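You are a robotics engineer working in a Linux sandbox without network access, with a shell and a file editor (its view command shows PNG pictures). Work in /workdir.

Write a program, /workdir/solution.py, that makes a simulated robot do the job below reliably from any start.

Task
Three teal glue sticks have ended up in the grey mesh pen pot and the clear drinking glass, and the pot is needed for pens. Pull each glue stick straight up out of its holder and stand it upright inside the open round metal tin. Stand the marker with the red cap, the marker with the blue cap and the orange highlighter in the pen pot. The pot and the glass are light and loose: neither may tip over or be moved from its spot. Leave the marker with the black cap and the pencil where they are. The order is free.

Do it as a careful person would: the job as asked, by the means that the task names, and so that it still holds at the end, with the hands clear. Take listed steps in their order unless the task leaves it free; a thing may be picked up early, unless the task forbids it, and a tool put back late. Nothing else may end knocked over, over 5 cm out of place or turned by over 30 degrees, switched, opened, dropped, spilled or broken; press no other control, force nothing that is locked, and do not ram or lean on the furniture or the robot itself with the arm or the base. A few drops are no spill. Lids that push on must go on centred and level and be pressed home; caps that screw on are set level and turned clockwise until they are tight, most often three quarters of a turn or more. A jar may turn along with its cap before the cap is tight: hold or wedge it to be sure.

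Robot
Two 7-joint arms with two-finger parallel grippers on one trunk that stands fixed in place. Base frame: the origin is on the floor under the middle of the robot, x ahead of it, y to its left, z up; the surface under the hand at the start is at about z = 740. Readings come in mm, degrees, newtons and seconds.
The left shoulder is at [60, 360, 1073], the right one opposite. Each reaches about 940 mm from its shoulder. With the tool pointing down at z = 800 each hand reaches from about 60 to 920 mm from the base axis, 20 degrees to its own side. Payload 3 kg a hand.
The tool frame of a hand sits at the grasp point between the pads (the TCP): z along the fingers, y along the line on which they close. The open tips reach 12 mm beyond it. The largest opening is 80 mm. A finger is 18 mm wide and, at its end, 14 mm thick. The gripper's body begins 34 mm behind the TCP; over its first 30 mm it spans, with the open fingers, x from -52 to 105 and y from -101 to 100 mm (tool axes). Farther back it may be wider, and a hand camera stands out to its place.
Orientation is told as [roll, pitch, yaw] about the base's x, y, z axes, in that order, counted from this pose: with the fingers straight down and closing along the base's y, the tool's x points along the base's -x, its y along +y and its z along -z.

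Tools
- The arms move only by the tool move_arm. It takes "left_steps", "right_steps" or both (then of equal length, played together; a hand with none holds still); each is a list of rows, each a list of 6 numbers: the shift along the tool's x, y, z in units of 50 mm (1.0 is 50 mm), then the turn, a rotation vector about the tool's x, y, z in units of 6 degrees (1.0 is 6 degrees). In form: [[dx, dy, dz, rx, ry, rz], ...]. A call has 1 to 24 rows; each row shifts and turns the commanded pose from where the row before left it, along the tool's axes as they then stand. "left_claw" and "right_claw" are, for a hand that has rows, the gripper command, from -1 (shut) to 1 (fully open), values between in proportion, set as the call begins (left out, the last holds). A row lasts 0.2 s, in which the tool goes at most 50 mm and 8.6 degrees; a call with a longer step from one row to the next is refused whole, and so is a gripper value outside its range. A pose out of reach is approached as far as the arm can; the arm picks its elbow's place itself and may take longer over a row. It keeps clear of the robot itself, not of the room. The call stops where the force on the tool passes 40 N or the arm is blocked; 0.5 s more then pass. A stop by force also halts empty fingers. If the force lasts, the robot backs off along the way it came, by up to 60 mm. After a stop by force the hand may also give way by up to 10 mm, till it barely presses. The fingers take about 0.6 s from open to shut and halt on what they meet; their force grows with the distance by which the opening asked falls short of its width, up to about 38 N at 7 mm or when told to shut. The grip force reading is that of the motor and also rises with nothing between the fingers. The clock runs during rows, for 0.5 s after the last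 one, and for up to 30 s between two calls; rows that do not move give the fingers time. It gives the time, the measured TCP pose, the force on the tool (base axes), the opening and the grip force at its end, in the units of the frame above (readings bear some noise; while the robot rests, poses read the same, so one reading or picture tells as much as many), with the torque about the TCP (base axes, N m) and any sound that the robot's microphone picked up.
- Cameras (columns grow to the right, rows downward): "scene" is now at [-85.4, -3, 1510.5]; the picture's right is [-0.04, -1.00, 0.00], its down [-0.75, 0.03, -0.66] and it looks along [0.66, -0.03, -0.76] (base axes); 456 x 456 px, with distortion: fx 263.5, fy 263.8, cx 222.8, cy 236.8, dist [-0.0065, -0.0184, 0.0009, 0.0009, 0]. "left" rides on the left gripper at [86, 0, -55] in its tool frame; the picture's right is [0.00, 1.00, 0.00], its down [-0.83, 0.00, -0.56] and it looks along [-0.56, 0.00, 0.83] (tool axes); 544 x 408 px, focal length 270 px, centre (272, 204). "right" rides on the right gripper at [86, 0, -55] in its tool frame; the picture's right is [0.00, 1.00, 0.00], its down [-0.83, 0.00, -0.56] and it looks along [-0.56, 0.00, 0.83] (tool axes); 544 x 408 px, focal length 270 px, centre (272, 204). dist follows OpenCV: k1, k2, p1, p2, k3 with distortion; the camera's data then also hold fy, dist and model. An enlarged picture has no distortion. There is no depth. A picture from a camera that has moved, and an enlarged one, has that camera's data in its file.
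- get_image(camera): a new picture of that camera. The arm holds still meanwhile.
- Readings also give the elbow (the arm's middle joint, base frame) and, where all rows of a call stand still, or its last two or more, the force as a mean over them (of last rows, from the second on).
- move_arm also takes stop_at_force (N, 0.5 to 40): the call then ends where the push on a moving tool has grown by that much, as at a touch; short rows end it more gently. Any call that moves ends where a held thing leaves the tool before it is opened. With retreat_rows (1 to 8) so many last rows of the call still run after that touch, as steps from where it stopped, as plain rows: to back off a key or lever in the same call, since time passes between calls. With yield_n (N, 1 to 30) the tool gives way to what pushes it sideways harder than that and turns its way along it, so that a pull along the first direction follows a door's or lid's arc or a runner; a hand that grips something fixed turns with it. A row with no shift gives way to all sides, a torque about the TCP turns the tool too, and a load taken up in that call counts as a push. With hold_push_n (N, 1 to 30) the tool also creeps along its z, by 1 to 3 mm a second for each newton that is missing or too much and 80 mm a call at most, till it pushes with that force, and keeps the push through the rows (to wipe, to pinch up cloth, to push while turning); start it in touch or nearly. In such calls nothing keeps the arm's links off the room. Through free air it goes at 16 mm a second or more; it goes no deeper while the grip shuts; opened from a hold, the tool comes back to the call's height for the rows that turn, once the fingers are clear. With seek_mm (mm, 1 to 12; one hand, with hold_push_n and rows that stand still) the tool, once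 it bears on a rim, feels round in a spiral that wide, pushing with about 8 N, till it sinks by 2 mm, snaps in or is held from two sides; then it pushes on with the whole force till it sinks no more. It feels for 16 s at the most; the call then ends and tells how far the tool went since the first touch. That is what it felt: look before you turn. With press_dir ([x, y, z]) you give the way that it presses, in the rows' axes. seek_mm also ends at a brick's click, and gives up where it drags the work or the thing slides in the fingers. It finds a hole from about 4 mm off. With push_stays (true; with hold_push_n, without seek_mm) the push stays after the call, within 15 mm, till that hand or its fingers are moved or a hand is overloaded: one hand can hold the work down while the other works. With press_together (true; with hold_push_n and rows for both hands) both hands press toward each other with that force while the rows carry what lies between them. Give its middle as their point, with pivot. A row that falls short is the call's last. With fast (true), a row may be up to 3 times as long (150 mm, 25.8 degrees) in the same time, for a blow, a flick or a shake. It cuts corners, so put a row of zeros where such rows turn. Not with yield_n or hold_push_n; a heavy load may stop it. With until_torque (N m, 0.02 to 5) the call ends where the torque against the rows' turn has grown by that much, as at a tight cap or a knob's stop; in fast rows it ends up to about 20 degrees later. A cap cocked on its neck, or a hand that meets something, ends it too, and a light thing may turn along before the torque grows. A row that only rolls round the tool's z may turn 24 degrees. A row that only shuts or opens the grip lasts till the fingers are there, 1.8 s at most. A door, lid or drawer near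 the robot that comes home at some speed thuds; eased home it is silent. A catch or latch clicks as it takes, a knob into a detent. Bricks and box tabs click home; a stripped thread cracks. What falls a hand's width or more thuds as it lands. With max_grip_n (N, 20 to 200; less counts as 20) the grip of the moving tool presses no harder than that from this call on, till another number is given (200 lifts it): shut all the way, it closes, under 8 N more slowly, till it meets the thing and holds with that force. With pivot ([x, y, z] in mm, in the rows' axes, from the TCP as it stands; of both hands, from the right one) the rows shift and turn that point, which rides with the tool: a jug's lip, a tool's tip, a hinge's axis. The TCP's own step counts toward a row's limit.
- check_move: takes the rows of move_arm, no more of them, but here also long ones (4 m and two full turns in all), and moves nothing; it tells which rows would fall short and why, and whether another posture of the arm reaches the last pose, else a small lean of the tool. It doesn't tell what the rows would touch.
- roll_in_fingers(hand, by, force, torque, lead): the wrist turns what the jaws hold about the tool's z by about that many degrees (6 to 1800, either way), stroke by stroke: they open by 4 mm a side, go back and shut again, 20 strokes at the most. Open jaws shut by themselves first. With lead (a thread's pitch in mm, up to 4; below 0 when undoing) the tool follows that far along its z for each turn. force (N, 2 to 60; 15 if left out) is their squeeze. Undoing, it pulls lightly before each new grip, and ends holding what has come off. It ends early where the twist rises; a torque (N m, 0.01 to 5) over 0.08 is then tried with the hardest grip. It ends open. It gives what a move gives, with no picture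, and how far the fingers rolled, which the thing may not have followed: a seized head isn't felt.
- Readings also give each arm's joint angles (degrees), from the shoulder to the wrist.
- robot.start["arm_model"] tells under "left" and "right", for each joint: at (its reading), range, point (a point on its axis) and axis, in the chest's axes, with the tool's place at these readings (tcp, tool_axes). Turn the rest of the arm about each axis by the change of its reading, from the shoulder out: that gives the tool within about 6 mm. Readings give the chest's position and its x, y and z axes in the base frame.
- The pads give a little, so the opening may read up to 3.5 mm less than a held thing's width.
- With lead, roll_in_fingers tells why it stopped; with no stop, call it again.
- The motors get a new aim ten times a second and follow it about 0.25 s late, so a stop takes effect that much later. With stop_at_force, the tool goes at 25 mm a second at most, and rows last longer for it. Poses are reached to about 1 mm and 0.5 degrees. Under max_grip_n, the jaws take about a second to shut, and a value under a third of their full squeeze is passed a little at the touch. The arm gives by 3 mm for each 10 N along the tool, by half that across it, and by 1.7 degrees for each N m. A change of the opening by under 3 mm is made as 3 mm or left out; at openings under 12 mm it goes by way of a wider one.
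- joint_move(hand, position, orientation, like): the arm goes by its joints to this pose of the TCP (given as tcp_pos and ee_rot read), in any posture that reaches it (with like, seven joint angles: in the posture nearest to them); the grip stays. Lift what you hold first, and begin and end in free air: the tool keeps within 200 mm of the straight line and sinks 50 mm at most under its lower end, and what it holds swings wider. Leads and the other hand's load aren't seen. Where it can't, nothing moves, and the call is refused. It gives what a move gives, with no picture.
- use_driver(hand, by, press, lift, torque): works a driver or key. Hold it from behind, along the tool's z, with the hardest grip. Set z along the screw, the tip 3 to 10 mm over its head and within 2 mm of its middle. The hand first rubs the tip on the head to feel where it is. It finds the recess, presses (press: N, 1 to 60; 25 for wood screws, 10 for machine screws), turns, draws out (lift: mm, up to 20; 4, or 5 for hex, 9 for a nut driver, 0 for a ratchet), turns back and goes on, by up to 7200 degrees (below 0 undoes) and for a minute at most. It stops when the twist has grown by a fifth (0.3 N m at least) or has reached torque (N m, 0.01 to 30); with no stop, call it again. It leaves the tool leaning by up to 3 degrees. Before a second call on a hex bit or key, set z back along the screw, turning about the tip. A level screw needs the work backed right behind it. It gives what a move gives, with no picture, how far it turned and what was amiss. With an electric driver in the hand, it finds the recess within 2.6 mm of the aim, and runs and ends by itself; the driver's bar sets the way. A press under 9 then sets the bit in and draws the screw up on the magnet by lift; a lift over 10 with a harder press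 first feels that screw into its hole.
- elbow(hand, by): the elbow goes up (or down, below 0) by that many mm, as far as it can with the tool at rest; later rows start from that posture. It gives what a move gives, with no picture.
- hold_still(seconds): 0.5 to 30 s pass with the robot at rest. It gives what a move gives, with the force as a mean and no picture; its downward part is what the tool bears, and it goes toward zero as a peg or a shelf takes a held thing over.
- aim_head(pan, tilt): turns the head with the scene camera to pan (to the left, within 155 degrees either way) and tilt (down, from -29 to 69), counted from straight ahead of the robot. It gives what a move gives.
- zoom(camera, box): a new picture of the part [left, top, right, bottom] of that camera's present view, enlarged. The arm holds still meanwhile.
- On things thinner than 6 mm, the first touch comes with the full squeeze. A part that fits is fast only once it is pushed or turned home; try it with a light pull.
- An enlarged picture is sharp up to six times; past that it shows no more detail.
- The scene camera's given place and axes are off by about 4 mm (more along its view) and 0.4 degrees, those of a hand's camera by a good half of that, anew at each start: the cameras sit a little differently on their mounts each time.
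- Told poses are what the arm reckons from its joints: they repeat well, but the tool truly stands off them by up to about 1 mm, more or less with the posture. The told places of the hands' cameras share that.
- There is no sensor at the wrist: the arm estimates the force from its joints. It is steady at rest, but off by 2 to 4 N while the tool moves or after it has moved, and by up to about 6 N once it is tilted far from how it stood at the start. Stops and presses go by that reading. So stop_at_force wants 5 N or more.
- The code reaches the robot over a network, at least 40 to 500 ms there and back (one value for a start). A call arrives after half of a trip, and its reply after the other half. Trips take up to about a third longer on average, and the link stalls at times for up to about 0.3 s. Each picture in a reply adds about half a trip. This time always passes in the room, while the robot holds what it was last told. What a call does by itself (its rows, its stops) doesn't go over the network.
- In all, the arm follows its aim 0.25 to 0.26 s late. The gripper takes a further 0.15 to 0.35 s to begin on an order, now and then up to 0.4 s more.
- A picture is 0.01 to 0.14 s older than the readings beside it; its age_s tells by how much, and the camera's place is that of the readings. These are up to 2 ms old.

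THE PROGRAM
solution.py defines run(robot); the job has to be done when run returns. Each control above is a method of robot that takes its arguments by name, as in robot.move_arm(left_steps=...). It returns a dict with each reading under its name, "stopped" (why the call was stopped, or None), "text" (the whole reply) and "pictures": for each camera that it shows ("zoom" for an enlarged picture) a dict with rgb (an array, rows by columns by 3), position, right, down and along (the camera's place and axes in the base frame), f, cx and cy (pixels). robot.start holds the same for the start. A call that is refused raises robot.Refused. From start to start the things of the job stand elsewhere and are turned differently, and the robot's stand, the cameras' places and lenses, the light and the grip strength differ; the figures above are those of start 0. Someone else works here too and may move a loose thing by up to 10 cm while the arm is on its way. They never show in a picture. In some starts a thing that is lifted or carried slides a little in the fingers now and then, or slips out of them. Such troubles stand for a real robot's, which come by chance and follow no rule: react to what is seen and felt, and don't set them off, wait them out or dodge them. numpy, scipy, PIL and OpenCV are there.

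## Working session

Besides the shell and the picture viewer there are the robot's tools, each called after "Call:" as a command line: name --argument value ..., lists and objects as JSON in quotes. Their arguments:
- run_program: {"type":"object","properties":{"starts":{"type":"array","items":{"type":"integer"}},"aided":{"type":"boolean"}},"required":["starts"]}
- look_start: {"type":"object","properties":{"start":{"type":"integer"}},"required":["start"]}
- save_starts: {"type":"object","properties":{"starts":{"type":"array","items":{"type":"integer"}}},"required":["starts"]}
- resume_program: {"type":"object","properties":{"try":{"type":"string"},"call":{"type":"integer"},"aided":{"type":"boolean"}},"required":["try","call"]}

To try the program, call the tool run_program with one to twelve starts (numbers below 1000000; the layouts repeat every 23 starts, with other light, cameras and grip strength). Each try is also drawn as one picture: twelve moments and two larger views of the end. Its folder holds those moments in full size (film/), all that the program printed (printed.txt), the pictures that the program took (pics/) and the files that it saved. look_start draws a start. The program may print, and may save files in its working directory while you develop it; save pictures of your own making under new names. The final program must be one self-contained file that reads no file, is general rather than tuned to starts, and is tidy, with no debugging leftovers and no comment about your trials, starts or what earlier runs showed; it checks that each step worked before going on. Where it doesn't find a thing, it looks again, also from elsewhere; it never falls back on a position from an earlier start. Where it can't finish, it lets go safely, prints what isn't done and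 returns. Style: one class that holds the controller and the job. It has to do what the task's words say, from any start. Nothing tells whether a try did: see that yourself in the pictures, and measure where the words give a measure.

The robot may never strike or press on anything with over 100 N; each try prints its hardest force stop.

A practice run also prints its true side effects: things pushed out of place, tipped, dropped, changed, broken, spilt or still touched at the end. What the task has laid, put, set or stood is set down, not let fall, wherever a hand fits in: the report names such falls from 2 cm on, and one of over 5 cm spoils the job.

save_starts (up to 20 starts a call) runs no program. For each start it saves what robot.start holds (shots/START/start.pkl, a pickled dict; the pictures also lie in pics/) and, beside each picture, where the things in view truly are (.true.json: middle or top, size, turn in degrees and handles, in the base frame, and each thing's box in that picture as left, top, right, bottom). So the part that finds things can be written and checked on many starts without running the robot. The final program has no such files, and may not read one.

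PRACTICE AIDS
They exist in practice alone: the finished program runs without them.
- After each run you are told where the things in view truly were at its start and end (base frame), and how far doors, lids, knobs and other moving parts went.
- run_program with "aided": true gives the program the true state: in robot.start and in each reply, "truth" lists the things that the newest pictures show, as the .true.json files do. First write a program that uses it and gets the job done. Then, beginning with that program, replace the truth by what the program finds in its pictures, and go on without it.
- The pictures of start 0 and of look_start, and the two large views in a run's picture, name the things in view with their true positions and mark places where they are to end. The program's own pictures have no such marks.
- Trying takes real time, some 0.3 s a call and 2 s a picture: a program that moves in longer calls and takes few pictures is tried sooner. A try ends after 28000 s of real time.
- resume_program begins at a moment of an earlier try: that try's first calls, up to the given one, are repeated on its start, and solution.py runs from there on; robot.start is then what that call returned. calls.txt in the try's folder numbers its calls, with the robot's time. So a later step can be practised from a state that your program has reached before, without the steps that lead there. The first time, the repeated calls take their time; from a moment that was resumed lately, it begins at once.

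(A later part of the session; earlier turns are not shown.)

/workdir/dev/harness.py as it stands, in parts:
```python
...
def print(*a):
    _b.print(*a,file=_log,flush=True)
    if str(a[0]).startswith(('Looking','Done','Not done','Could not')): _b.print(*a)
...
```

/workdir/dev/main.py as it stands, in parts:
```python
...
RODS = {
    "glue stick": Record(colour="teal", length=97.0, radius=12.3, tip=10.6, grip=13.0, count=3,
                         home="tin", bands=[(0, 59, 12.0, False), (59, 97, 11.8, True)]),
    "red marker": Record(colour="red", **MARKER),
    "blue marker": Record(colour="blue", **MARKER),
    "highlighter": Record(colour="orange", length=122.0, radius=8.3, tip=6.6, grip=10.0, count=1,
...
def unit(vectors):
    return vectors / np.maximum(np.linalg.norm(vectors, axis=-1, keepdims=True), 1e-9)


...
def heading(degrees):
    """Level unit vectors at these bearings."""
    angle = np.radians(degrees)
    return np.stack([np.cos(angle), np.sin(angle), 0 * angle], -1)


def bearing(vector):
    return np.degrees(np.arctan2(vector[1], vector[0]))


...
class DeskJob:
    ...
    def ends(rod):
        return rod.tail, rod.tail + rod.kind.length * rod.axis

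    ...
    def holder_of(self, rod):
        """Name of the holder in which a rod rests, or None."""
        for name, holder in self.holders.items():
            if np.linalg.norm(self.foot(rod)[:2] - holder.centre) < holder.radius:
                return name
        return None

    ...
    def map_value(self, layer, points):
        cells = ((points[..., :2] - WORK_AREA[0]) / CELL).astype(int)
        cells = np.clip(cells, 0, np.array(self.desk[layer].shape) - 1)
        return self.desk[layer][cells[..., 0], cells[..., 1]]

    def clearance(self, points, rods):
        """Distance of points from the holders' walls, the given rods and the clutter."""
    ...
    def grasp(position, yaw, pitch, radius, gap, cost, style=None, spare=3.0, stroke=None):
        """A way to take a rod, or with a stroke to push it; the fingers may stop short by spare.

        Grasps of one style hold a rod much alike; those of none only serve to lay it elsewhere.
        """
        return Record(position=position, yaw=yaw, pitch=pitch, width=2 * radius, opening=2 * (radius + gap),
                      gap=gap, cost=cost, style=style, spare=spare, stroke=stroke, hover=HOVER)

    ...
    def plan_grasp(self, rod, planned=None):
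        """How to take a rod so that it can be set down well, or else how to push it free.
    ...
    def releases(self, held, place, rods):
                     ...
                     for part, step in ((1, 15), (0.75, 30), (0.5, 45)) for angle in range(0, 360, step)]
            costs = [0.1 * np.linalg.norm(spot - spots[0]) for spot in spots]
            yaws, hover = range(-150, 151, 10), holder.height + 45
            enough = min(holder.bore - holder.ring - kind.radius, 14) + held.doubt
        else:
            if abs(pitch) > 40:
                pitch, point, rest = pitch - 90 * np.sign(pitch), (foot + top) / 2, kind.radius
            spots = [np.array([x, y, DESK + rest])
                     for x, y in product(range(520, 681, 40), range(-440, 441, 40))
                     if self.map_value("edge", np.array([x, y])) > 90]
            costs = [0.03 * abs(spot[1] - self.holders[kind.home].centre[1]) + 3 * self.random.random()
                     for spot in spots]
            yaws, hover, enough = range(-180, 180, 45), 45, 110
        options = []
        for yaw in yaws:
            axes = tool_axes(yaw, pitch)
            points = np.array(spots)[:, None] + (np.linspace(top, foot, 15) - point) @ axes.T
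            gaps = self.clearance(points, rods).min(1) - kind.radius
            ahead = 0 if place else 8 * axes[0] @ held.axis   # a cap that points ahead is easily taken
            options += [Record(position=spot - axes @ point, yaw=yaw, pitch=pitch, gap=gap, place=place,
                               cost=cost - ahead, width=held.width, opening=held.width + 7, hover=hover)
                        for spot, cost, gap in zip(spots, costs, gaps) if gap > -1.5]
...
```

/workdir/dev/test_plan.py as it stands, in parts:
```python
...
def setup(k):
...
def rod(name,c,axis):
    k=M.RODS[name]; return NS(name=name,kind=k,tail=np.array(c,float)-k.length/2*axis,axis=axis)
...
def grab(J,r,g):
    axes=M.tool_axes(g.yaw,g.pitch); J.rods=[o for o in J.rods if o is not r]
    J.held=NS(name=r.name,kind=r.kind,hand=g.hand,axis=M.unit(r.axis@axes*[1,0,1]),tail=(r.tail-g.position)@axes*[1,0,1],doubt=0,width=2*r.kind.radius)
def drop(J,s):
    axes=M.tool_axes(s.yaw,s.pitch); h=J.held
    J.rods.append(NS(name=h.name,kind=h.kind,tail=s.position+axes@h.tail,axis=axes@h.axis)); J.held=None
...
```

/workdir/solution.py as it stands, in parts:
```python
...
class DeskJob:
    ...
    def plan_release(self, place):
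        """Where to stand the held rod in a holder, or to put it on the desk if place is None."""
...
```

```bash
cd /workdir/dev; python3 - <<'E'
s=open('main.py').read()
def rep(a,b):
    global s
    assert s.count(a)==1,(s.count(a),a)
    s=s.replace(a,b)
rep('''                     for x, y in product(range(520, 681, 40), range(-440, 441, 40))
                     if self.map_value("edge", np.array([x, y])) > 90]
            costs = [0.03 * abs(spot[1] - self.holders[kind.home].centre[1]) + 3 * self.random.random()
                     for spot in spots]
            yaws, hover, enough = range(-180, 180, 45), 45, 110
''','''                     for x, y in product(range(520, 721, 25), range(-440, 441, 40))
                     if self.map_value("edge", np.array([x, y])) > 85]
            costs = [0.03 * abs(spot[1] - self.holders[kind.home].centre[1]) + 3 * self.random.random()
                     + 0.2 * max(130 - self.clearance(spot, rods), 0) for spot in spots]
            yaws, hover, enough = range(-180, 180, 45), 45, 25
''')
open('main.py','w').write(s)
E
cat > test_land.py <<'E'
from test_plan import *
import time
from collections import Counter
UP=M.UP
rng=np.random.default_rng(int(sys.argv[1]))
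C=Counter()
for trial in range(int(sys.argv[2])):
    k=int(rng.integers(23)); J,T=setup(k); pot=J.holders['pot'].centre; tin=J.holders['tin'].centre
    name=['red marker','highlighter','glue stick'][trial%3]; kind=M.RODS[name]
    fixed=[NS(name='glue stick',kind=M.RODS['glue stick'],tail=np.array([*tin,744])+33*M.heading(a),axis=UP) for a in ((0,120,240) if trial%3<2 else (0,))]
    if trial%3<2: fixed.append(NS(name='blue marker',kind=M.RODS['blue marker'],tail=np.array([*pot,744])+21*M.heading(245),axis=UP))
    while 1:
        c=[pot,pot,tin][trial%3] if rng.random()<.7 else pot
        r=rod(name,[*(c+rng.uniform(-150,150,2)),740+kind.radius],M.heading(rng.uniform(0,360)))
        P=np.linspace(*J.ends(r),20); g=J.clearance(P,[]).min()-kind.radius
        if 0<g<35 and J.holder_of(r) is None and J.map_value('edge',P).min()>0 and all(np.linalg.norm(P[:,:2]-h.centre,axis=1).min()>h.radius for h in J.holders.values()): break
    o=f"L{k} {name[:4]} {(np.mean(J.ends(r),0)[:2]-pot).round()} az{M.bearing(r.axis):.0f} gap{g:.0f}:"; res='loop'
    for step in range(6):
        J.rods=fixed+[r]; J.failures=[name]*step
        g=J.plan_grasp(r)
        if g is None: o+=' NONE'; res='none'; break
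        if g.stroke is not None:
            o+=f' push({g.hand[0]} y{g.yaw:.0f} p{g.pitch:.0f} g{g.gap:.1f})'
            a,b=J.ends(r)
            if np.linalg.norm(a-g.position)<np.linalg.norm(b-g.position): a=a+.9*g.stroke; b=a+M.unit(b-.1*g.stroke-a)*kind.length
            else: b=b+.9*g.stroke; a=b+M.unit(a-.1*g.stroke-b)*kind.length
            r.tail,r.axis=a,M.unit(b-a); continue
        grab(J,r,g); s=J.plan_release(kind.home)
        o+=f' grasp({g.hand[0]} p{g.pitch} g{g.gap:.1f})'
        if s: o+=' HOME'; res='home%d'%step; J.held=None; break
        s=J.plan_release(None)
        if not s: o+=' NOLAY'; res='nolay'; break
        drop(J,s); r=J.rods[-1]; o+=f' lay{(s.position[:2]-pot).round()}'
    C[name[:4],res]+=1
    if res not in('home0',): print(o,flush=True)
print(sorted(C.items()))
E
(python3 test_plan.py > /tmp/plan.txt; tail -1 /tmp/plan.txt; grep NONE /tmp/plan.txt) & time python3 test_land.py 0 60; wait
```

```text
L14 high [  95. -149.] az-51 gap30: push(r y204 p0 g11.2) push(r y151 p20 g13.9) grasp(r p0 g10.5) lay[-96. 160.] grasp(l p22 g12.0) HOME
L12 glue [-123. -317.] az45 gap16: NONE
L0 red  [44. 35.] az138 gap7: push(l y63 p35 g0.3) grasp(l p30 g12.0) HOME
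L10 high [ 21. -53.] az-146 gap8: NONE
L22 glue [  40. -297.] az121 gap18: NONE
L13 red  [-118.   39.] az-26 gap10: grasp(r p30 g12.0) lay[-144.  150.] grasp(l p30 g2.1) HOME
L22 glue [  34. -141.] az-101 gap8: NONE
L18 high [-106.  -28.] az-32 gap31: grasp(r p30 g12.0) lay[-96. 190.] grasp(l p22 g12.0) HOME
L14 glue [ 36. -56.] az46 gap10: NONE
L0 red  [ 83. -57.] az97 gap26: push(r y172 p0 g12.8) push(r y192 p20 g9.1) NONE
L19 high [-55. -95.] az-43 gap5: push(r y137 p35 g0.9) NONE
L6 glue [ 62. -77.] az-91 gap16: grasp(r p0 g12.0) lay[-88. 160.] grasp(l p30 g12.0) HOME
L13 high [ 139. -128.] az180 gap14: push(r y195 p20 g15.4) grasp(r p22 g3.7) lay[-91. 146.] grasp(l p22 g2.5) HOME
L12 glue [-97. -34.] az23 gap2: NONE
L16 red  [ 80. 125.] az46 gap34: grasp(l p0 g12.0) lay[-102.  160.] grasp(l p30 g12.0) HOME
L2 glue [ 90. -53.] az-73 gap24: push(r y167 p0 g15.1) push(r y164 p20 g22.0) push(r y161 p20 g0.6) NONE
L0 high [ 60. -62.] az-84 gap5: NONE
L22 glue [  57. -110.] az-63 gap23: push(r y207 p0 g1.7) push(r y144 p20 g10.4) grasp(r p22 g11.9) lay[-64. 170.] grasp(l p30 g12.0) lay[-82. 170.] grasp(l p30 g12.0) HOME
L13 red  [-99. -32.] az-89 gap5: push(r y106 p35 g9.4) NONE
L20 high [  27. -112.] az-99 gap14: push(r y-24 p35 g1.7) push(r y-31 p20 g12.7) grasp(r p22 g9.9) lay[-91. 146.] grasp(l p22 g2.5) HOME
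L4 glue [ 51. -57.] az-160 gap6: NONE
L6 red  [  68. -125.] az127 gap28: grasp(r p0 g3.9) lay[-130.  160.] grasp(l p30 g12.0) HOME
L14 high [  74. -124.] az153 gap14: push(r y153 p0 g10.9) push(r y206 p20 g13.1) push(r y213 p0 g14.1) grasp(r p0 g8.8) lay[-64. 160.] grasp(l p22 g12.0) HOME
L19 high [26. 70.] az-173 gap18: grasp(l p22 g1.5) lay[-113.  142.] grasp(l p30 g12.0) HOME
L13 glue [-102.  -96.] az-110 gap4: NONE
L6 high [41. 87.] az-142 gap1: grasp(l p22 g3.0) lay[-113.  142.] grasp(l p30 g12.0) HOME
L8 glue [  32. -284.] az-45 gap22: push(r y45 p35 g3.2) grasp(r p30 g12.0) HOME
L10 glue [-106.  -66.] az-97 gap29: grasp(l p22 g12.0) lay[-102.  160.] grasp(l p30 g12.0) HOME
L0 red  [120. -16.] az146 gap19: NONE
L7 glue [  27. -111.] az30 gap2: push(r y-105 p20 g2.2) NONE
L17 red  [  51. -148.] az66 gap15: grasp(r p22 g3.3) lay[-86. 161.] grasp(l p22 g12.0) HOME
L7 high [ -36. -114.] az154 gap6: NONE
L13 glue [  42. -236.] az52 gap7: NONE
L14 red  [ 51. -21.] az49 gap3: NONE
[5.9 5.9 6.4 6.4] [0.9 1.3 1.7 2.3]
   red [598. -21.] az-123: l y-123 p0 gap6.3 c22.5 L583 b35 t-87  ->  NONE lay [729. 111. 753.] l y-45 p0 gap41.7 c7.1 L636 b42 t-25 again l y-45 p0 gap12.0 c17.7 L636 b43 t-25  ->  NONE
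   red [694. 189.] az151: l y-209 p0 gap12.0 c19.5 L568 b33 t166  ->  NONE lay [732. 240. 753.] l y0 p0 gap41.7 c0.1 L606 b38 t10 again l y-0 p22 gap12.0 c16.3 L684 b76 t8  ->  NONE
   red [618.  76.] az-176: l y4 p22 gap12.0 c15.5 L630 b63 t21  ->  NONE lay [686. 449. 755.] l y135 p22 gap34.7 c13.2 L534 b22 t77 again l y-45 p30 gap12.0 c2.1 L671 b74 t-33  ->  l y-80 p-60 gap6.4 c0.9 L635 b44 t-124
L7 high [-101.   57.] az128 gap16: grasp(r p30 g12.0) lay[-95. 189.] grasp(l p30 g12.0) HOME
L15 glue [ 75. -68.] az-22 gap6: grasp(r p0 g10.4) lay[-88. 160.] grasp(l p30 g12.0) HOME
L0 high [ 92. -15.] az-44 gap7: NONE
L7 high [-111.  -40.] az137 gap26: grasp(r p30 g12.0) lay[-95. 189.] grasp(l p30 g12.0) HOME
L19 glue [ -45. -270.] az-152 gap5: NONE
L10 glue [  91. -113.] az45 gap29: push(r y-90 p20 g9.8) grasp(r p0 g12.0) lay[-108.  160.] grasp(l p30 g12.0) HOME
L20 red  [143. -24.] az-4 gap30: NONE
L17 high [74. -9.] az117 gap14: push(r y177 p0 g14.1) push(r y-85 p35 g17.8) push(r y207 p20 g10.9) NONE
L9 glue [ 96. -92.] az71 gap22: push(r y191 p0 g0.0) grasp(r p30 g2.3) lay[-90. 165.] grasp(r p30 g12.0) HOME
[(('glue', 'home0'), 2), (('glue', 'home1'), 4), (('glue', 'home2'), 2), (('glue', 'home4'), 1), (('glue', 'none'), 11), (('high', 'home0'), 5), (('high', 'home1'), 5), (('high', 'home2'), 1), (('high', 'home3'), 2), (('high', 'home4'), 1), (('high', 'none'), 6), (('red ', 'home0'), 10), (('red ', 'home1'), 5), (('red ', 'none'), 5)]
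real	0m58.654s
user	1m36.328s
sys	0m7.861s
```

```bash
cd /workdir/dev; ls -la; wc -l main.py; sed -n 1,420p main.py
```

```text
total 344
drwxr-xr-x 2 agent agent  4096 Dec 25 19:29 .
drwxr-xr-x 7 agent agent  4096 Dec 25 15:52 ..
-rw-r--r-- 1 agent agent  4110 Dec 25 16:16 base.py
-rwxr-xr-x 1 agent agent   256 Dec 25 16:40 build.sh
-rw-r--r-- 1 agent agent   184 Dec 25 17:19 calls.py
-rw-r--r-- 1 agent agent  2340 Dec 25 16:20 colours.py
-rw-r--r-- 1 agent agent  2032 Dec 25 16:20 fingers.py
-rw-r--r-- 1 agent agent  5348 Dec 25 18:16 harness.py
-rw-r--r-- 1 agent agent  1712 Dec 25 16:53 load.py
-rw-r--r-- 1 agent agent 73015 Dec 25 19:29 main.py
-rw-r--r-- 1 agent agent 57167 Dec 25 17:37 main_011.py
-rw-r--r-- 1 agent agent 64292 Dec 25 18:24 main_016.py
-rw-r--r-- 1 agent agent 65719 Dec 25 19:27 main_017.py
-rw-r--r-- 1 agent agent  1208 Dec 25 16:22 measure.py
-rw-r--r-- 1 agent agent  1335 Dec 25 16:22 measure2.py
-rw-r--r-- 1 agent agent   645 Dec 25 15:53 mont.py
-rw-r--r-- 1 agent agent   801 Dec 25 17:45 t1.py
-rw-r--r-- 1 agent agent  1143 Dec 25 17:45 t2.py
-rw-r--r-- 1 agent agent  1841 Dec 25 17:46 t3.py
-rw-r--r-- 1 agent agent  2149 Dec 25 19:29 test_land.py
-rw-r--r-- 1 agent agent  3076 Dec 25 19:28 test_plan.py
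-rw-r--r-- 1 agent agent  1738 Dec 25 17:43 test_see.py
-rw-r--r-- 1 agent agent  1907 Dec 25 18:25 test_stick.py
1344 main.py
"""Stand the glue sticks in the tin and the three pens in the pen pot.

Lengths are in mm and angles in degrees. Glue sticks and pens are "rods": banded
cylinders whose outlines are fitted to the pictures of the hand cameras. The pot,
the glass and the tin are "holders". A hand's pose is (position, yaw, pitch); its
fingers always close along a level line.
"""
from itertools import cycle, product
from types import SimpleNamespace as Record

import cv2
import numpy as np
from scipy.ndimage import maximum_filter1d
from scipy.spatial.transform import Rotation

UP = np.array([0.0, 0.0, 1.0])
DESK = 740.0
DESK_RGB = np.array([184.0, 160.0, 102.0])      # the desk top in neutral light
WORK_AREA = np.array([[380, -620], [1080, 680]])  # the part of the desk that is mapped
CELL = 2                                        # mm per cell of that map
CLUTTER_TOP = DESK + 200                        # dark, bulky things are taken to be this tall

SIDE = {"left": 1, "right": -1}
OTHER = {"left": "right", "right": "left"}
SHOULDER = np.array([60.0, 360.0, 1073.0])      # the left one; the right one is mirrored
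UPPER_ARM, FOREARM = 326.6, 392.8
WRIST = np.array([88.0, 207.0])                 # the wrist lies so far beside and behind the TCP
REACH = 705.0                                   # from the shoulder to the wrist
WRIST_TURN = (-200, 112)                        # range of the last joint
PARKING = np.array([480.0, 390.0, 1100.0])      # where the left hand waits
PLAIN_POSTURE = [4, -23, 0, 120, 0, 80, 0]      # joint angles with the elbow up
CAMERA_PLACE = np.array([86.0, 0.0, -55.0])     # tool frame
CAMERA_AXES = np.array([[0, -0.827, -0.5625], [1, 0, 0], [0, -0.5625, 0.827]])
PICTURE = np.array([544, 408])
PAD = np.array([0.0, 0.0, 3.0])                 # middle of the finger pads, tool frame
FINGERTIP = 12.0                                # so far the fingers reach beyond the TCP
TOUCH = 6.0                                     # N
HOVER = 55.0                                    # height over a grasp for the last look
HEADROOM = 30.0                                 # a carried rod passes things by so much
PUSH = 50.0                                     # so far a rod is pushed that cannot be taken
DETOUR = 14.0                                   # cost of laying a rod down to take it anew
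ROUNDS = 30                                     # so often the job is taken up again
# The hands' places for the wide views: x, outer y, inner y, z. One set is used after another.
VANTAGES = [(500, 330, 110, 1080), (580, 400, 130, 1090), (440, 300, 90, 1050)]
# Pairs of directions in which to look into a holder; later ones show what the first one hides.
LOOKS = [(-55, 55), (0, 75), (-80, -25)]

# Rods are stood on a ring round the middle, by choice at the bearings of the slots, one after
# another. A holder counts as seen from a score of "sure" on.
HOLDERS = {
    "tin": Record(bore=76.0, radius=80.0, height=70.0, floor=4.0, sure=0.35,
                  ring=33.0, slots=(0, 120, 240)),
    "pot": Record(bore=36.6, radius=40.0, height=98.0, floor=4.0, sure=0.28,
                  ring=21.5, slots=(245, 5, 125)),
    "glass": Record(bore=35.5, radius=39.5, height=92.0, floor=12.0, sure=0.15),
}
# A band is (from, to, radius, coloured or white), counted from the tail to the cap's end.
MARKER = dict(length=135.0, radius=8.7, tip=7.0, grip=19.0, count=1, home="pot",
              bands=[(0, 8, 8.4, True), (8, 87.5, 8.4, False), (90, 135, 8.5, True)])
RODS = {
    "glue stick": Record(colour="teal", length=97.0, radius=12.3, tip=10.6, grip=13.0, count=3,
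                         home="tin", bands=[(0, 59, 12.0, False), (59, 97, 11.8, True)]),
    "red marker": Record(colour="red", **MARKER),
    "blue marker": Record(colour="blue", **MARKER),
    "highlighter": Record(colour="orange", length=122.0, radius=8.3, tip=6.6, grip=10.0, count=1,
                          home="pot", bands=[(0, 8.5, 8.0, False), (8.5, 78.3, 8.0, True),
                                             (81, 122, 8.3, True)]),
}


def unit(vectors):
    return vectors / np.maximum(np.linalg.norm(vectors, axis=-1, keepdims=True), 1e-9)


def ramp(values, low, high):
    return np.clip((values - low) / (high - low), 0, 1)


def heading(degrees):
    """Level unit vectors at these bearings."""
    angle = np.radians(degrees)
    return np.stack([np.cos(angle), np.sin(angle), 0 * angle], -1)


def bearing(vector):
    return np.degrees(np.arctan2(vector[1], vector[0]))


def tool_axes(yaw, pitch, roll=0.0):
    """The tool's axes as columns, in the base frame."""
    angles = np.stack(np.broadcast_arrays(roll, pitch, yaw), -1)
    return Rotation.from_euler("xyz", angles, degrees=True).as_matrix() * [-1, 1, -1]


def corner_distance(a, b):
    """Signed distance from a shape, given the distances beyond two of its square faces."""
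    return np.hypot(np.maximum(a, 0), np.maximum(b, 0)) + np.minimum(np.maximum(a, b), 0)


def cylinder_points(start, end, radius):
    """Points on the two end circles of a cylinder."""
    axis = unit(end - start)
    u = unit(np.cross(axis, np.eye(3)[np.argmin(abs(axis))]))
    ring = radius * heading(np.arange(0, 360, 20.0)) @ np.array([u, np.cross(axis, u), axis])
    return np.concatenate([start + ring, end + ring])


def finger_points(opening):
    """Points on the fingers at one opening or several, as [..., finger, point, xyz] in the tool frame."""
    sections = [(12, 6.5, 0, 14.1), (9, 8.75, 0, 14.1), (5, 8.75, 0, 14.1), (0, 8.75, 0, 14.1),
                (-5, 8.75, 0, 14.1), (-7, 9, 7, 16.8), (-9, 9.3, 9, 19.5), (-14, 9.6, 11, 22),
                (-19, 10, 12, 24), (-24, 10.5, 11, 25), (-30, 10.5, 11, 25)]
    finger = np.array([(x, y, z) for z, half, inner, outer in sections
                       for x in (-half, 0, half) for y in np.linspace(inner, outer, 6)])
    finger = finger + np.multiply.outer(opening, [[0, 0.5, 0]])
    return np.stack([finger, finger * [1, -1, 1]], -3)


def hand_spheres():
    """Rows of (x, y, z, radius) that enclose the hand behind the fingers, with a margin."""
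    body = [(x, y, z, 18) for x in (-11, 11) for y in range(-90, 91, 15) for z in (-47, -67, -87)]
    box = [(-38, y, z, 20) for y in (-5, 5) for z in (-58, -70)]
    camera = [(90, 0, -65, 27), (60, 0, -82, 15), (35, 0, -95, 15)]
    flange = [(0, 0, z, 55) for z in (-130, -170, -210, -250)]
    lugs = [(0, y, -125, 33) for y in (-75, 75)]
    return np.array(body + box + camera + flange + lugs, float)


def arm_shape(hand, positions, axes):
    """The wrist's place, distance from the shoulder, bend and turn at tool poses, elbow up."""
    shoulder, along = SHOULDER * [1, SIDE[hand], 1], axes[..., 2]
    flange = positions - WRIST[1] * along
    forearm = unit(flange - shoulder)
    for _ in range(3):
        wrist = flange - WRIST[0] * unit(forearm - (forearm * along).sum(-1, keepdims=True) * along)
        length = np.linalg.norm(wrist - shoulder, axis=-1, keepdims=True)
        cosine = (FOREARM ** 2 + length ** 2 - UPPER_ARM ** 2) / (2 * FOREARM * length)
        dip = np.arccos(np.minimum(cosine, 1)) + 0.21 - np.arcsin((wrist - shoulder)[..., 2:] / length)
        forearm = unit((wrist - shoulder) * [1, 1, 0]) * np.cos(dip) - UP * np.sin(dip)
    x, y, z = np.moveaxis((forearm[..., None] * axes).sum(-2), -1, 0)
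    return Record(wrist=wrist, length=length[..., 0], bend=np.degrees(np.arccos(np.clip(z, -1, 1))),
                  turn=SIDE[hand] * np.degrees(np.arctan2(-y, -x)))


def within_reach(hand, position, yaw=0.0):
    """A pose with the fingers down that the arm can take, as near as may be to this one."""
    outward = unit((position - SHOULDER * [1, SIDE[hand], 1]) * [1, 1, 0])
    places = position - np.arange(0, 300, 5.0)[:, None] * outward
    place = places[np.argmax(arm_shape(hand, places, tool_axes(0, 0)).length < REACH - 20)]
    turn = np.clip(SIDE[hand] * (yaw - bearing(outward)), WRIST_TURN[0] + 5, WRIST_TURN[1] - 5)
    return place, bearing(outward) + SIDE[hand] * turn, 0.0


class DeskJob:
    """The controller, the things as last seen, and the job."""

    def __init__(self, robot):
        self.robot = robot
        self.state = robot.start
        self.random = np.random.default_rng(0)
        self.aim = {}        # hand -> commanded pose
        self.cameras = {}    # hand -> colour gains and error of its place
        self.holders = {}    # name -> holder, once found
        self.rods = []       # the rods that rest somewhere
        self.held = None     # the rod in a hand, in that tool's frame
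        self.desk = None     # map of the desk: distances from its edge and from clutter
        self.outlines = {}
        self.vantages = cycle(VANTAGES)
        self.placed = {name: [] for name in RODS}   # where rods were set down in their holders
        self.failures = []   # the names of rods, once for each failed try at moving one
        self.start_poses = {hand: self.measured(hand) for hand in SIDE}
        for hand in SIDE:
            self.adopt_pose(hand)

    # ------------------------------------------------------------------ motion

    def measured(self, hand):
        roll, pitch, yaw = self.state[hand + "_ee_rot"]
        return np.array(self.state[hand + "_tcp_pos"], float), tool_axes(yaw, pitch, roll)

    def opening(self, hand):
        return self.state[hand + "_grip_width"]

    def holds(self, hand):
        return self.held is not None and self.held.hand == hand

    def adopt_pose(self, hand):
        """Take the measured pose as the commanded one, keeping count of whole turns."""
        position, axes = self.measured(hand)
        _, pitch, yaw = self.state[hand + "_ee_rot"]
        if hand in self.aim:
            yaw += 360 * round((self.aim[hand].yaw - yaw) / 360)
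        self.aim[hand] = Record(position=position, axes=axes, yaw=yaw, pitch=pitch)

    def plan_rows(self, hand, goals, step, turn):
        """Rows from the commanded pose through the goals, each with the pose it leads to."""
        last, plan = self.aim[hand], []
        for position, yaw, pitch in goals:
            start = np.array([*last.position, last.yaw, last.pitch])
            change = np.array([*position, yaw, pitch]) - start
            count = max(np.linalg.norm(change[:3]) / step, np.linalg.norm(change[3:]) / turn, 1)
            for part in np.linspace(0, 1, int(np.ceil(count)) + 1)[1:]:
                pose = start + part * change
                aim = Record(position=pose[:3], axes=tool_axes(*pose[3:]), yaw=pose[3], pitch=pose[4])
                shift = (aim.position - last.position) @ last.axes
                twist = Rotation.from_matrix(last.axes.T @ aim.axes).as_rotvec(degrees=True)
                plan.append(([*(shift / 50).tolist(), *(twist / 6).tolist()], aim))
                last = aim
        return plan

    def command(self, hand, rows, **options):
        """Run rows; notices when the held rod is gone."""
        self.state = self.robot.move_arm(**{hand + "_steps": rows}, **options)
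        held = self.held
        if held and self.opening(held.hand) < held.kind.radius:
            self.held = None
            self.adopt_pose(hand)
            raise RuntimeError(f"the {held.name} left the fingers")

    def miss(self, hand, aim):
        """How far the hand is from a pose, counting a turn by the way of a point 70 mm off."""
        position, axes = self.measured(hand)
        return np.linalg.norm(aim.position - position) + 50 * np.linalg.norm(aim.axes - axes)

    def move(self, hand, goals, speed=None, guard=None):
        """Go through the goals. With a guard (N), returns False where a touch ends the move."""
        step, turn = (24, 6) if self.holds(hand) else (44, 7.5)
        plan = self.plan_rows(hand, goals, speed * 0.2 if speed else step, turn)
        plan.append(([0.0] * 6, plan[-1][1]))
        options = {"stop_at_force": guard} if guard else {}
        for first in range(0, len(plan), 24):
            rows, aims = zip(*plan[first:first + 24])
            self.command(hand, list(rows), **options)
            stopped = self.state["stopped"]
            if stopped or self.miss(hand, aims[-1]) > 11:
                self.aim[hand] = min((self.aim[hand], *aims), key=lambda aim: self.miss(hand, aim))
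                self.adopt_pose(hand)
                if stopped and guard:
                    return False
                raise RuntimeError(f"the {hand} hand fell short: {stopped or 'out of reach'}")
            self.aim[hand] = aims[-1]
            if self.miss(hand, aims[-1]) > 4 and not guard:
                self.correct(hand, 1)
        return True

    def shift(self, hand, position, **options):
        """Go straight to a position without turning."""
        aim = self.aim[hand]
        return self.move(hand, [(position, aim.yaw, aim.pitch)], **options)

    def correct(self, hand, turn):
        """Work off most of the way from the measured to the commanded position, and so much of the turn."""
        aim, (position, axes) = self.aim[hand], self.measured(hand)
        shift = 0.8 * (aim.position - position) @ axes
        twist = turn * Rotation.from_matrix(axes.T @ aim.axes).as_rotvec(degrees=True)
        self.command(hand, [[*(shift / 50).tolist(), *np.clip(twist / 6, -0.8, 0.8).tolist()], [0] * 6])

    def settle(self, hand):
        """Bring the hand to its commanded position as exactly as may be."""
        for _ in range(3):
            error = self.aim[hand].position - self.measured(hand)[0]
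            if np.linalg.norm(error[:2]) < 0.55 and abs(error[2]) < 0.9:
                break
            self.correct(hand, 0)

    def set_opening(self, hand, width):
        """Small changes go by way of a wider opening, as the gripper would skip them."""
        change = abs(width - self.opening(hand))
        for aim in [] if change < 0.7 else [width] if change > 4 else [width + 9, width]:
            self.command(hand, [[0] * 6], **{hand + "_claw": min(aim / 40 - 1, 1.0)})

    def cruise_height(self, hand, goal):
        """TCP height at which the hand and what it holds pass over all things to a goal."""
        tops = [DESK + (140 if any(map(self.missing, RODS)) else 110)]
        tops += [end[2] for rod in self.rods for end in self.ends(rod)]
        way = np.linspace(self.aim[hand].position, goal, 8)
        if self.desk and self.map_value("clutter", way).min() < 130:
            tops.append(CLUTTER_TOP)
        if self.holds(hand):
            return max(tops) + 20 + max(np.linalg.norm(end) for end in self.ends(self.held))
        return max(tops) + 85

    def carry_heights(self, hand, poses):
        """For poses (x, y, yaw, pitch), the heights above which the hand and its rod are in the clear."""
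        rod = np.column_stack([np.linspace(*self.ends(self.held), 10), np.full(10, self.held.kind.radius)])
        heights = np.arange(DESK, CLUTTER_TOP + 170, 10)
        positions = np.array([(x, y, z) for x, y in poses[:, :2] for z in heights])
        axes = np.repeat(tool_axes(*poses[:, 2:].T), len(heights), 0)
        tight = self.body_gap(hand, positions, axes, np.vstack([hand_spheres(), rod]), self.rods) < HEADROOM
        tight |= (arm_shape(hand, positions, axes).bend < 25) & (positions[:, 2] < CLUTTER_TOP)
        return (tight.reshape(len(poses), -1) * heights).max(1) + 10

    def lowered(self, hand, goals, last):
        """The way through these goals to the height last, but no higher than the held rod must go."""
        corners = np.array([(*position[:2], yaw, pitch) for position, yaw, pitch in goals])
        poses = [corners[0]]
        for start, end in zip(corners, corners[1:]):
            count = np.linalg.norm((end - start).reshape(2, 2), axis=1) / [24, 6]
            poses += list(np.linspace(start, end, int(np.ceil(count.max())) + 1)[1:])
        floor = self.carry_heights(hand, np.array(poses))
        floor = maximum_filter1d(floor, 3)
        floor[[0, -1]] = np.maximum(floor[[0, -1]], [self.aim[hand].position[2], last])
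        heights = np.minimum(np.maximum.accumulate(floor), np.maximum.accumulate(floor[::-1])[::-1])
        return [(np.array([x, y, z]), yaw, pitch) for (x, y, yaw, pitch), z in zip(poses, heights)]

    def route(self, hand, position, yaw, pitch):
        """Goals that lead to a pose from above; wide turns are made with the fingers down.

        A rod is first taken away from the desk's edge, and is carried low if all things are known.
        """
        aim = self.aim[hand]
        if np.linalg.norm((position - aim.position)[:2]) < 12 \
                and np.hypot(yaw - aim.yaw, pitch - aim.pitch) < 8:
            return [(position, yaw, pitch)]
        start, end = aim.position.copy(), np.array(position, float)
        height = self.cruise_height(hand, end)
        start[2], end[2] = max(start[2], height), max(end[2], height)
        goals = [(start, aim.yaw, aim.pitch)]
        low = self.holds(hand) and not any(map(self.missing, RODS))
        if low:
            ahead = start + np.arange(0, 130, 10)[:, None] * heading(0)
            start = ahead[np.argmax(np.minimum(self.map_value("edge", ahead), 120))]
            goals.append((start, aim.yaw, aim.pitch))
        if abs(yaw - aim.yaw) > 40:
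            goals += [within_reach(hand, start + part * (end - start), turn)
                      for part, turn in ((0.1, aim.yaw), (0.8, yaw))]
        goals.append((end, yaw, pitch))
        return (self.lowered(hand, goals, position[2]) if low else goals) + [(position, yaw, pitch)]

    def travel(self, hand, position, yaw=0.0, pitch=0.0):
        self.move(hand, self.route(hand, np.array(position, float), yaw, pitch))

    def rise(self, hand):
        """Go straight up to the cruise height."""
        position = self.aim[hand].position
        lift = self.cruise_height(hand, position) - position[2]
        if lift > 1:
            self.shift(hand, position + lift * UP, speed=80)

    def feel_down(self, hand, position):
        """Go straight down to a position. Returns False at a touch that a slow second try confirms."""
        while not self.shift(hand, position, speed=100, guard=TOUCH):
            probe = np.append(position[:2], max(position[2], self.aim[hand].position[2] - 8))
            if not self.shift(hand, probe, speed=8, guard=TOUCH + 2):
                return False
        return True

    def lower(self, hand, position, beyond=0.0):
        """Feel down to a position, or by so much beyond it. Returns the height left at a touch."""
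        self.settle(hand)
        if self.feel_down(hand, position + 5 * UP):
            self.settle(hand)
            self.shift(hand, position - beyond * UP, speed=6, guard=TOUCH)
        return self.measured(hand)[0][2] - position[2]

    def twisted(self, hand):
        """Whether the arm has wound away from its plain posture."""
        angles = self.state[hand + "_joint angles"]
        return abs(angles[2]) > 35 or abs(angles[4]) > 90 or angles[5] < 10

    def parked(self, hand):
        return np.linalg.norm(self.aim[hand].position - PARKING * [1, SIDE[hand], 1]) < 10

    def park(self, hand):
        """Take a hand to its own side, with the arm in its plain posture."""
        position = PARKING * [1, SIDE[hand], 1]
        if not self.parked(hand):
            try:
                self.travel(hand, position)
            except RuntimeError:
                if self.aim[hand].position[2] < self.cruise_height(hand, position) + 20:
                    raise
        if self.twisted(hand) or not self.parked(hand):
            self.state = self.robot.joint_move(hand=hand, position=position.tolist(),
                                               orientation=[0, 0, 0], like=PLAIN_POSTURE)
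            del self.aim[hand]
            self.adopt_pose(hand)

    def make_room_for(self, hand):
        if not self.parked(OTHER[hand]):
            self.park(OTHER[hand])

    def reaches(self, hand, goals):
        goals = goals[:-3:len(goals) // 12 + 1] + goals[-3:]
        rows = [row for row, _ in self.plan_rows(hand, goals, 250, 60)]
        try:
            return "fall short" not in self.robot.check_move(**{hand + "_steps": rows})["text"]
        except self.robot.Refused:
            return False

    # ---------------------------------------------------------------- pictures

    @staticmethod
    def project(view, points):
        """Pixel columns and rows of points in the base frame."""
        local = (points - view.position) @ view.axes
        scale = view.f / np.maximum(local[..., 2], 1.0)
        return view.cx - 0.5 + scale * local[..., 0], view.cy - 0.5 + scale * local[..., 1]

    def sample(self, view, image, points):
        """The image's values at a two-dimensional array of points; zero outside the picture."""
        u, v = self.project(view, points)
        return cv2.remap(image, u.astype(np.float32), v.astype(np.float32), cv2.INTER_LINEAR)

    @staticmethod
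    def camera_of(picture, error=(0, 0, 0)):
        axes = np.column_stack([picture["right"], picture["down"], picture["along"]])
        return Record(position=picture["position"] + axes @ CAMERA_AXES.T @ error, axes=axes,
                      f=picture["f"], cx=picture["cx"], cy=picture["cy"])

    def climb(self, score, start, spread, rounds=12, size=120):
        """Search for the best score around a start by drawing ever closer samples."""
        best, middle = np.array(start, float), np.array(start, float)
        scale = np.diag(np.array(spread, float))
        for _ in range(rounds):
            trials = middle + self.random.standard_normal((size, len(scale))) @ scale
            trials[0] = best
            scores = score(trials)
            elite = trials[np.argsort(-scores)[:size // 8]]
            best, middle = elite[0], elite.mean(0)
```

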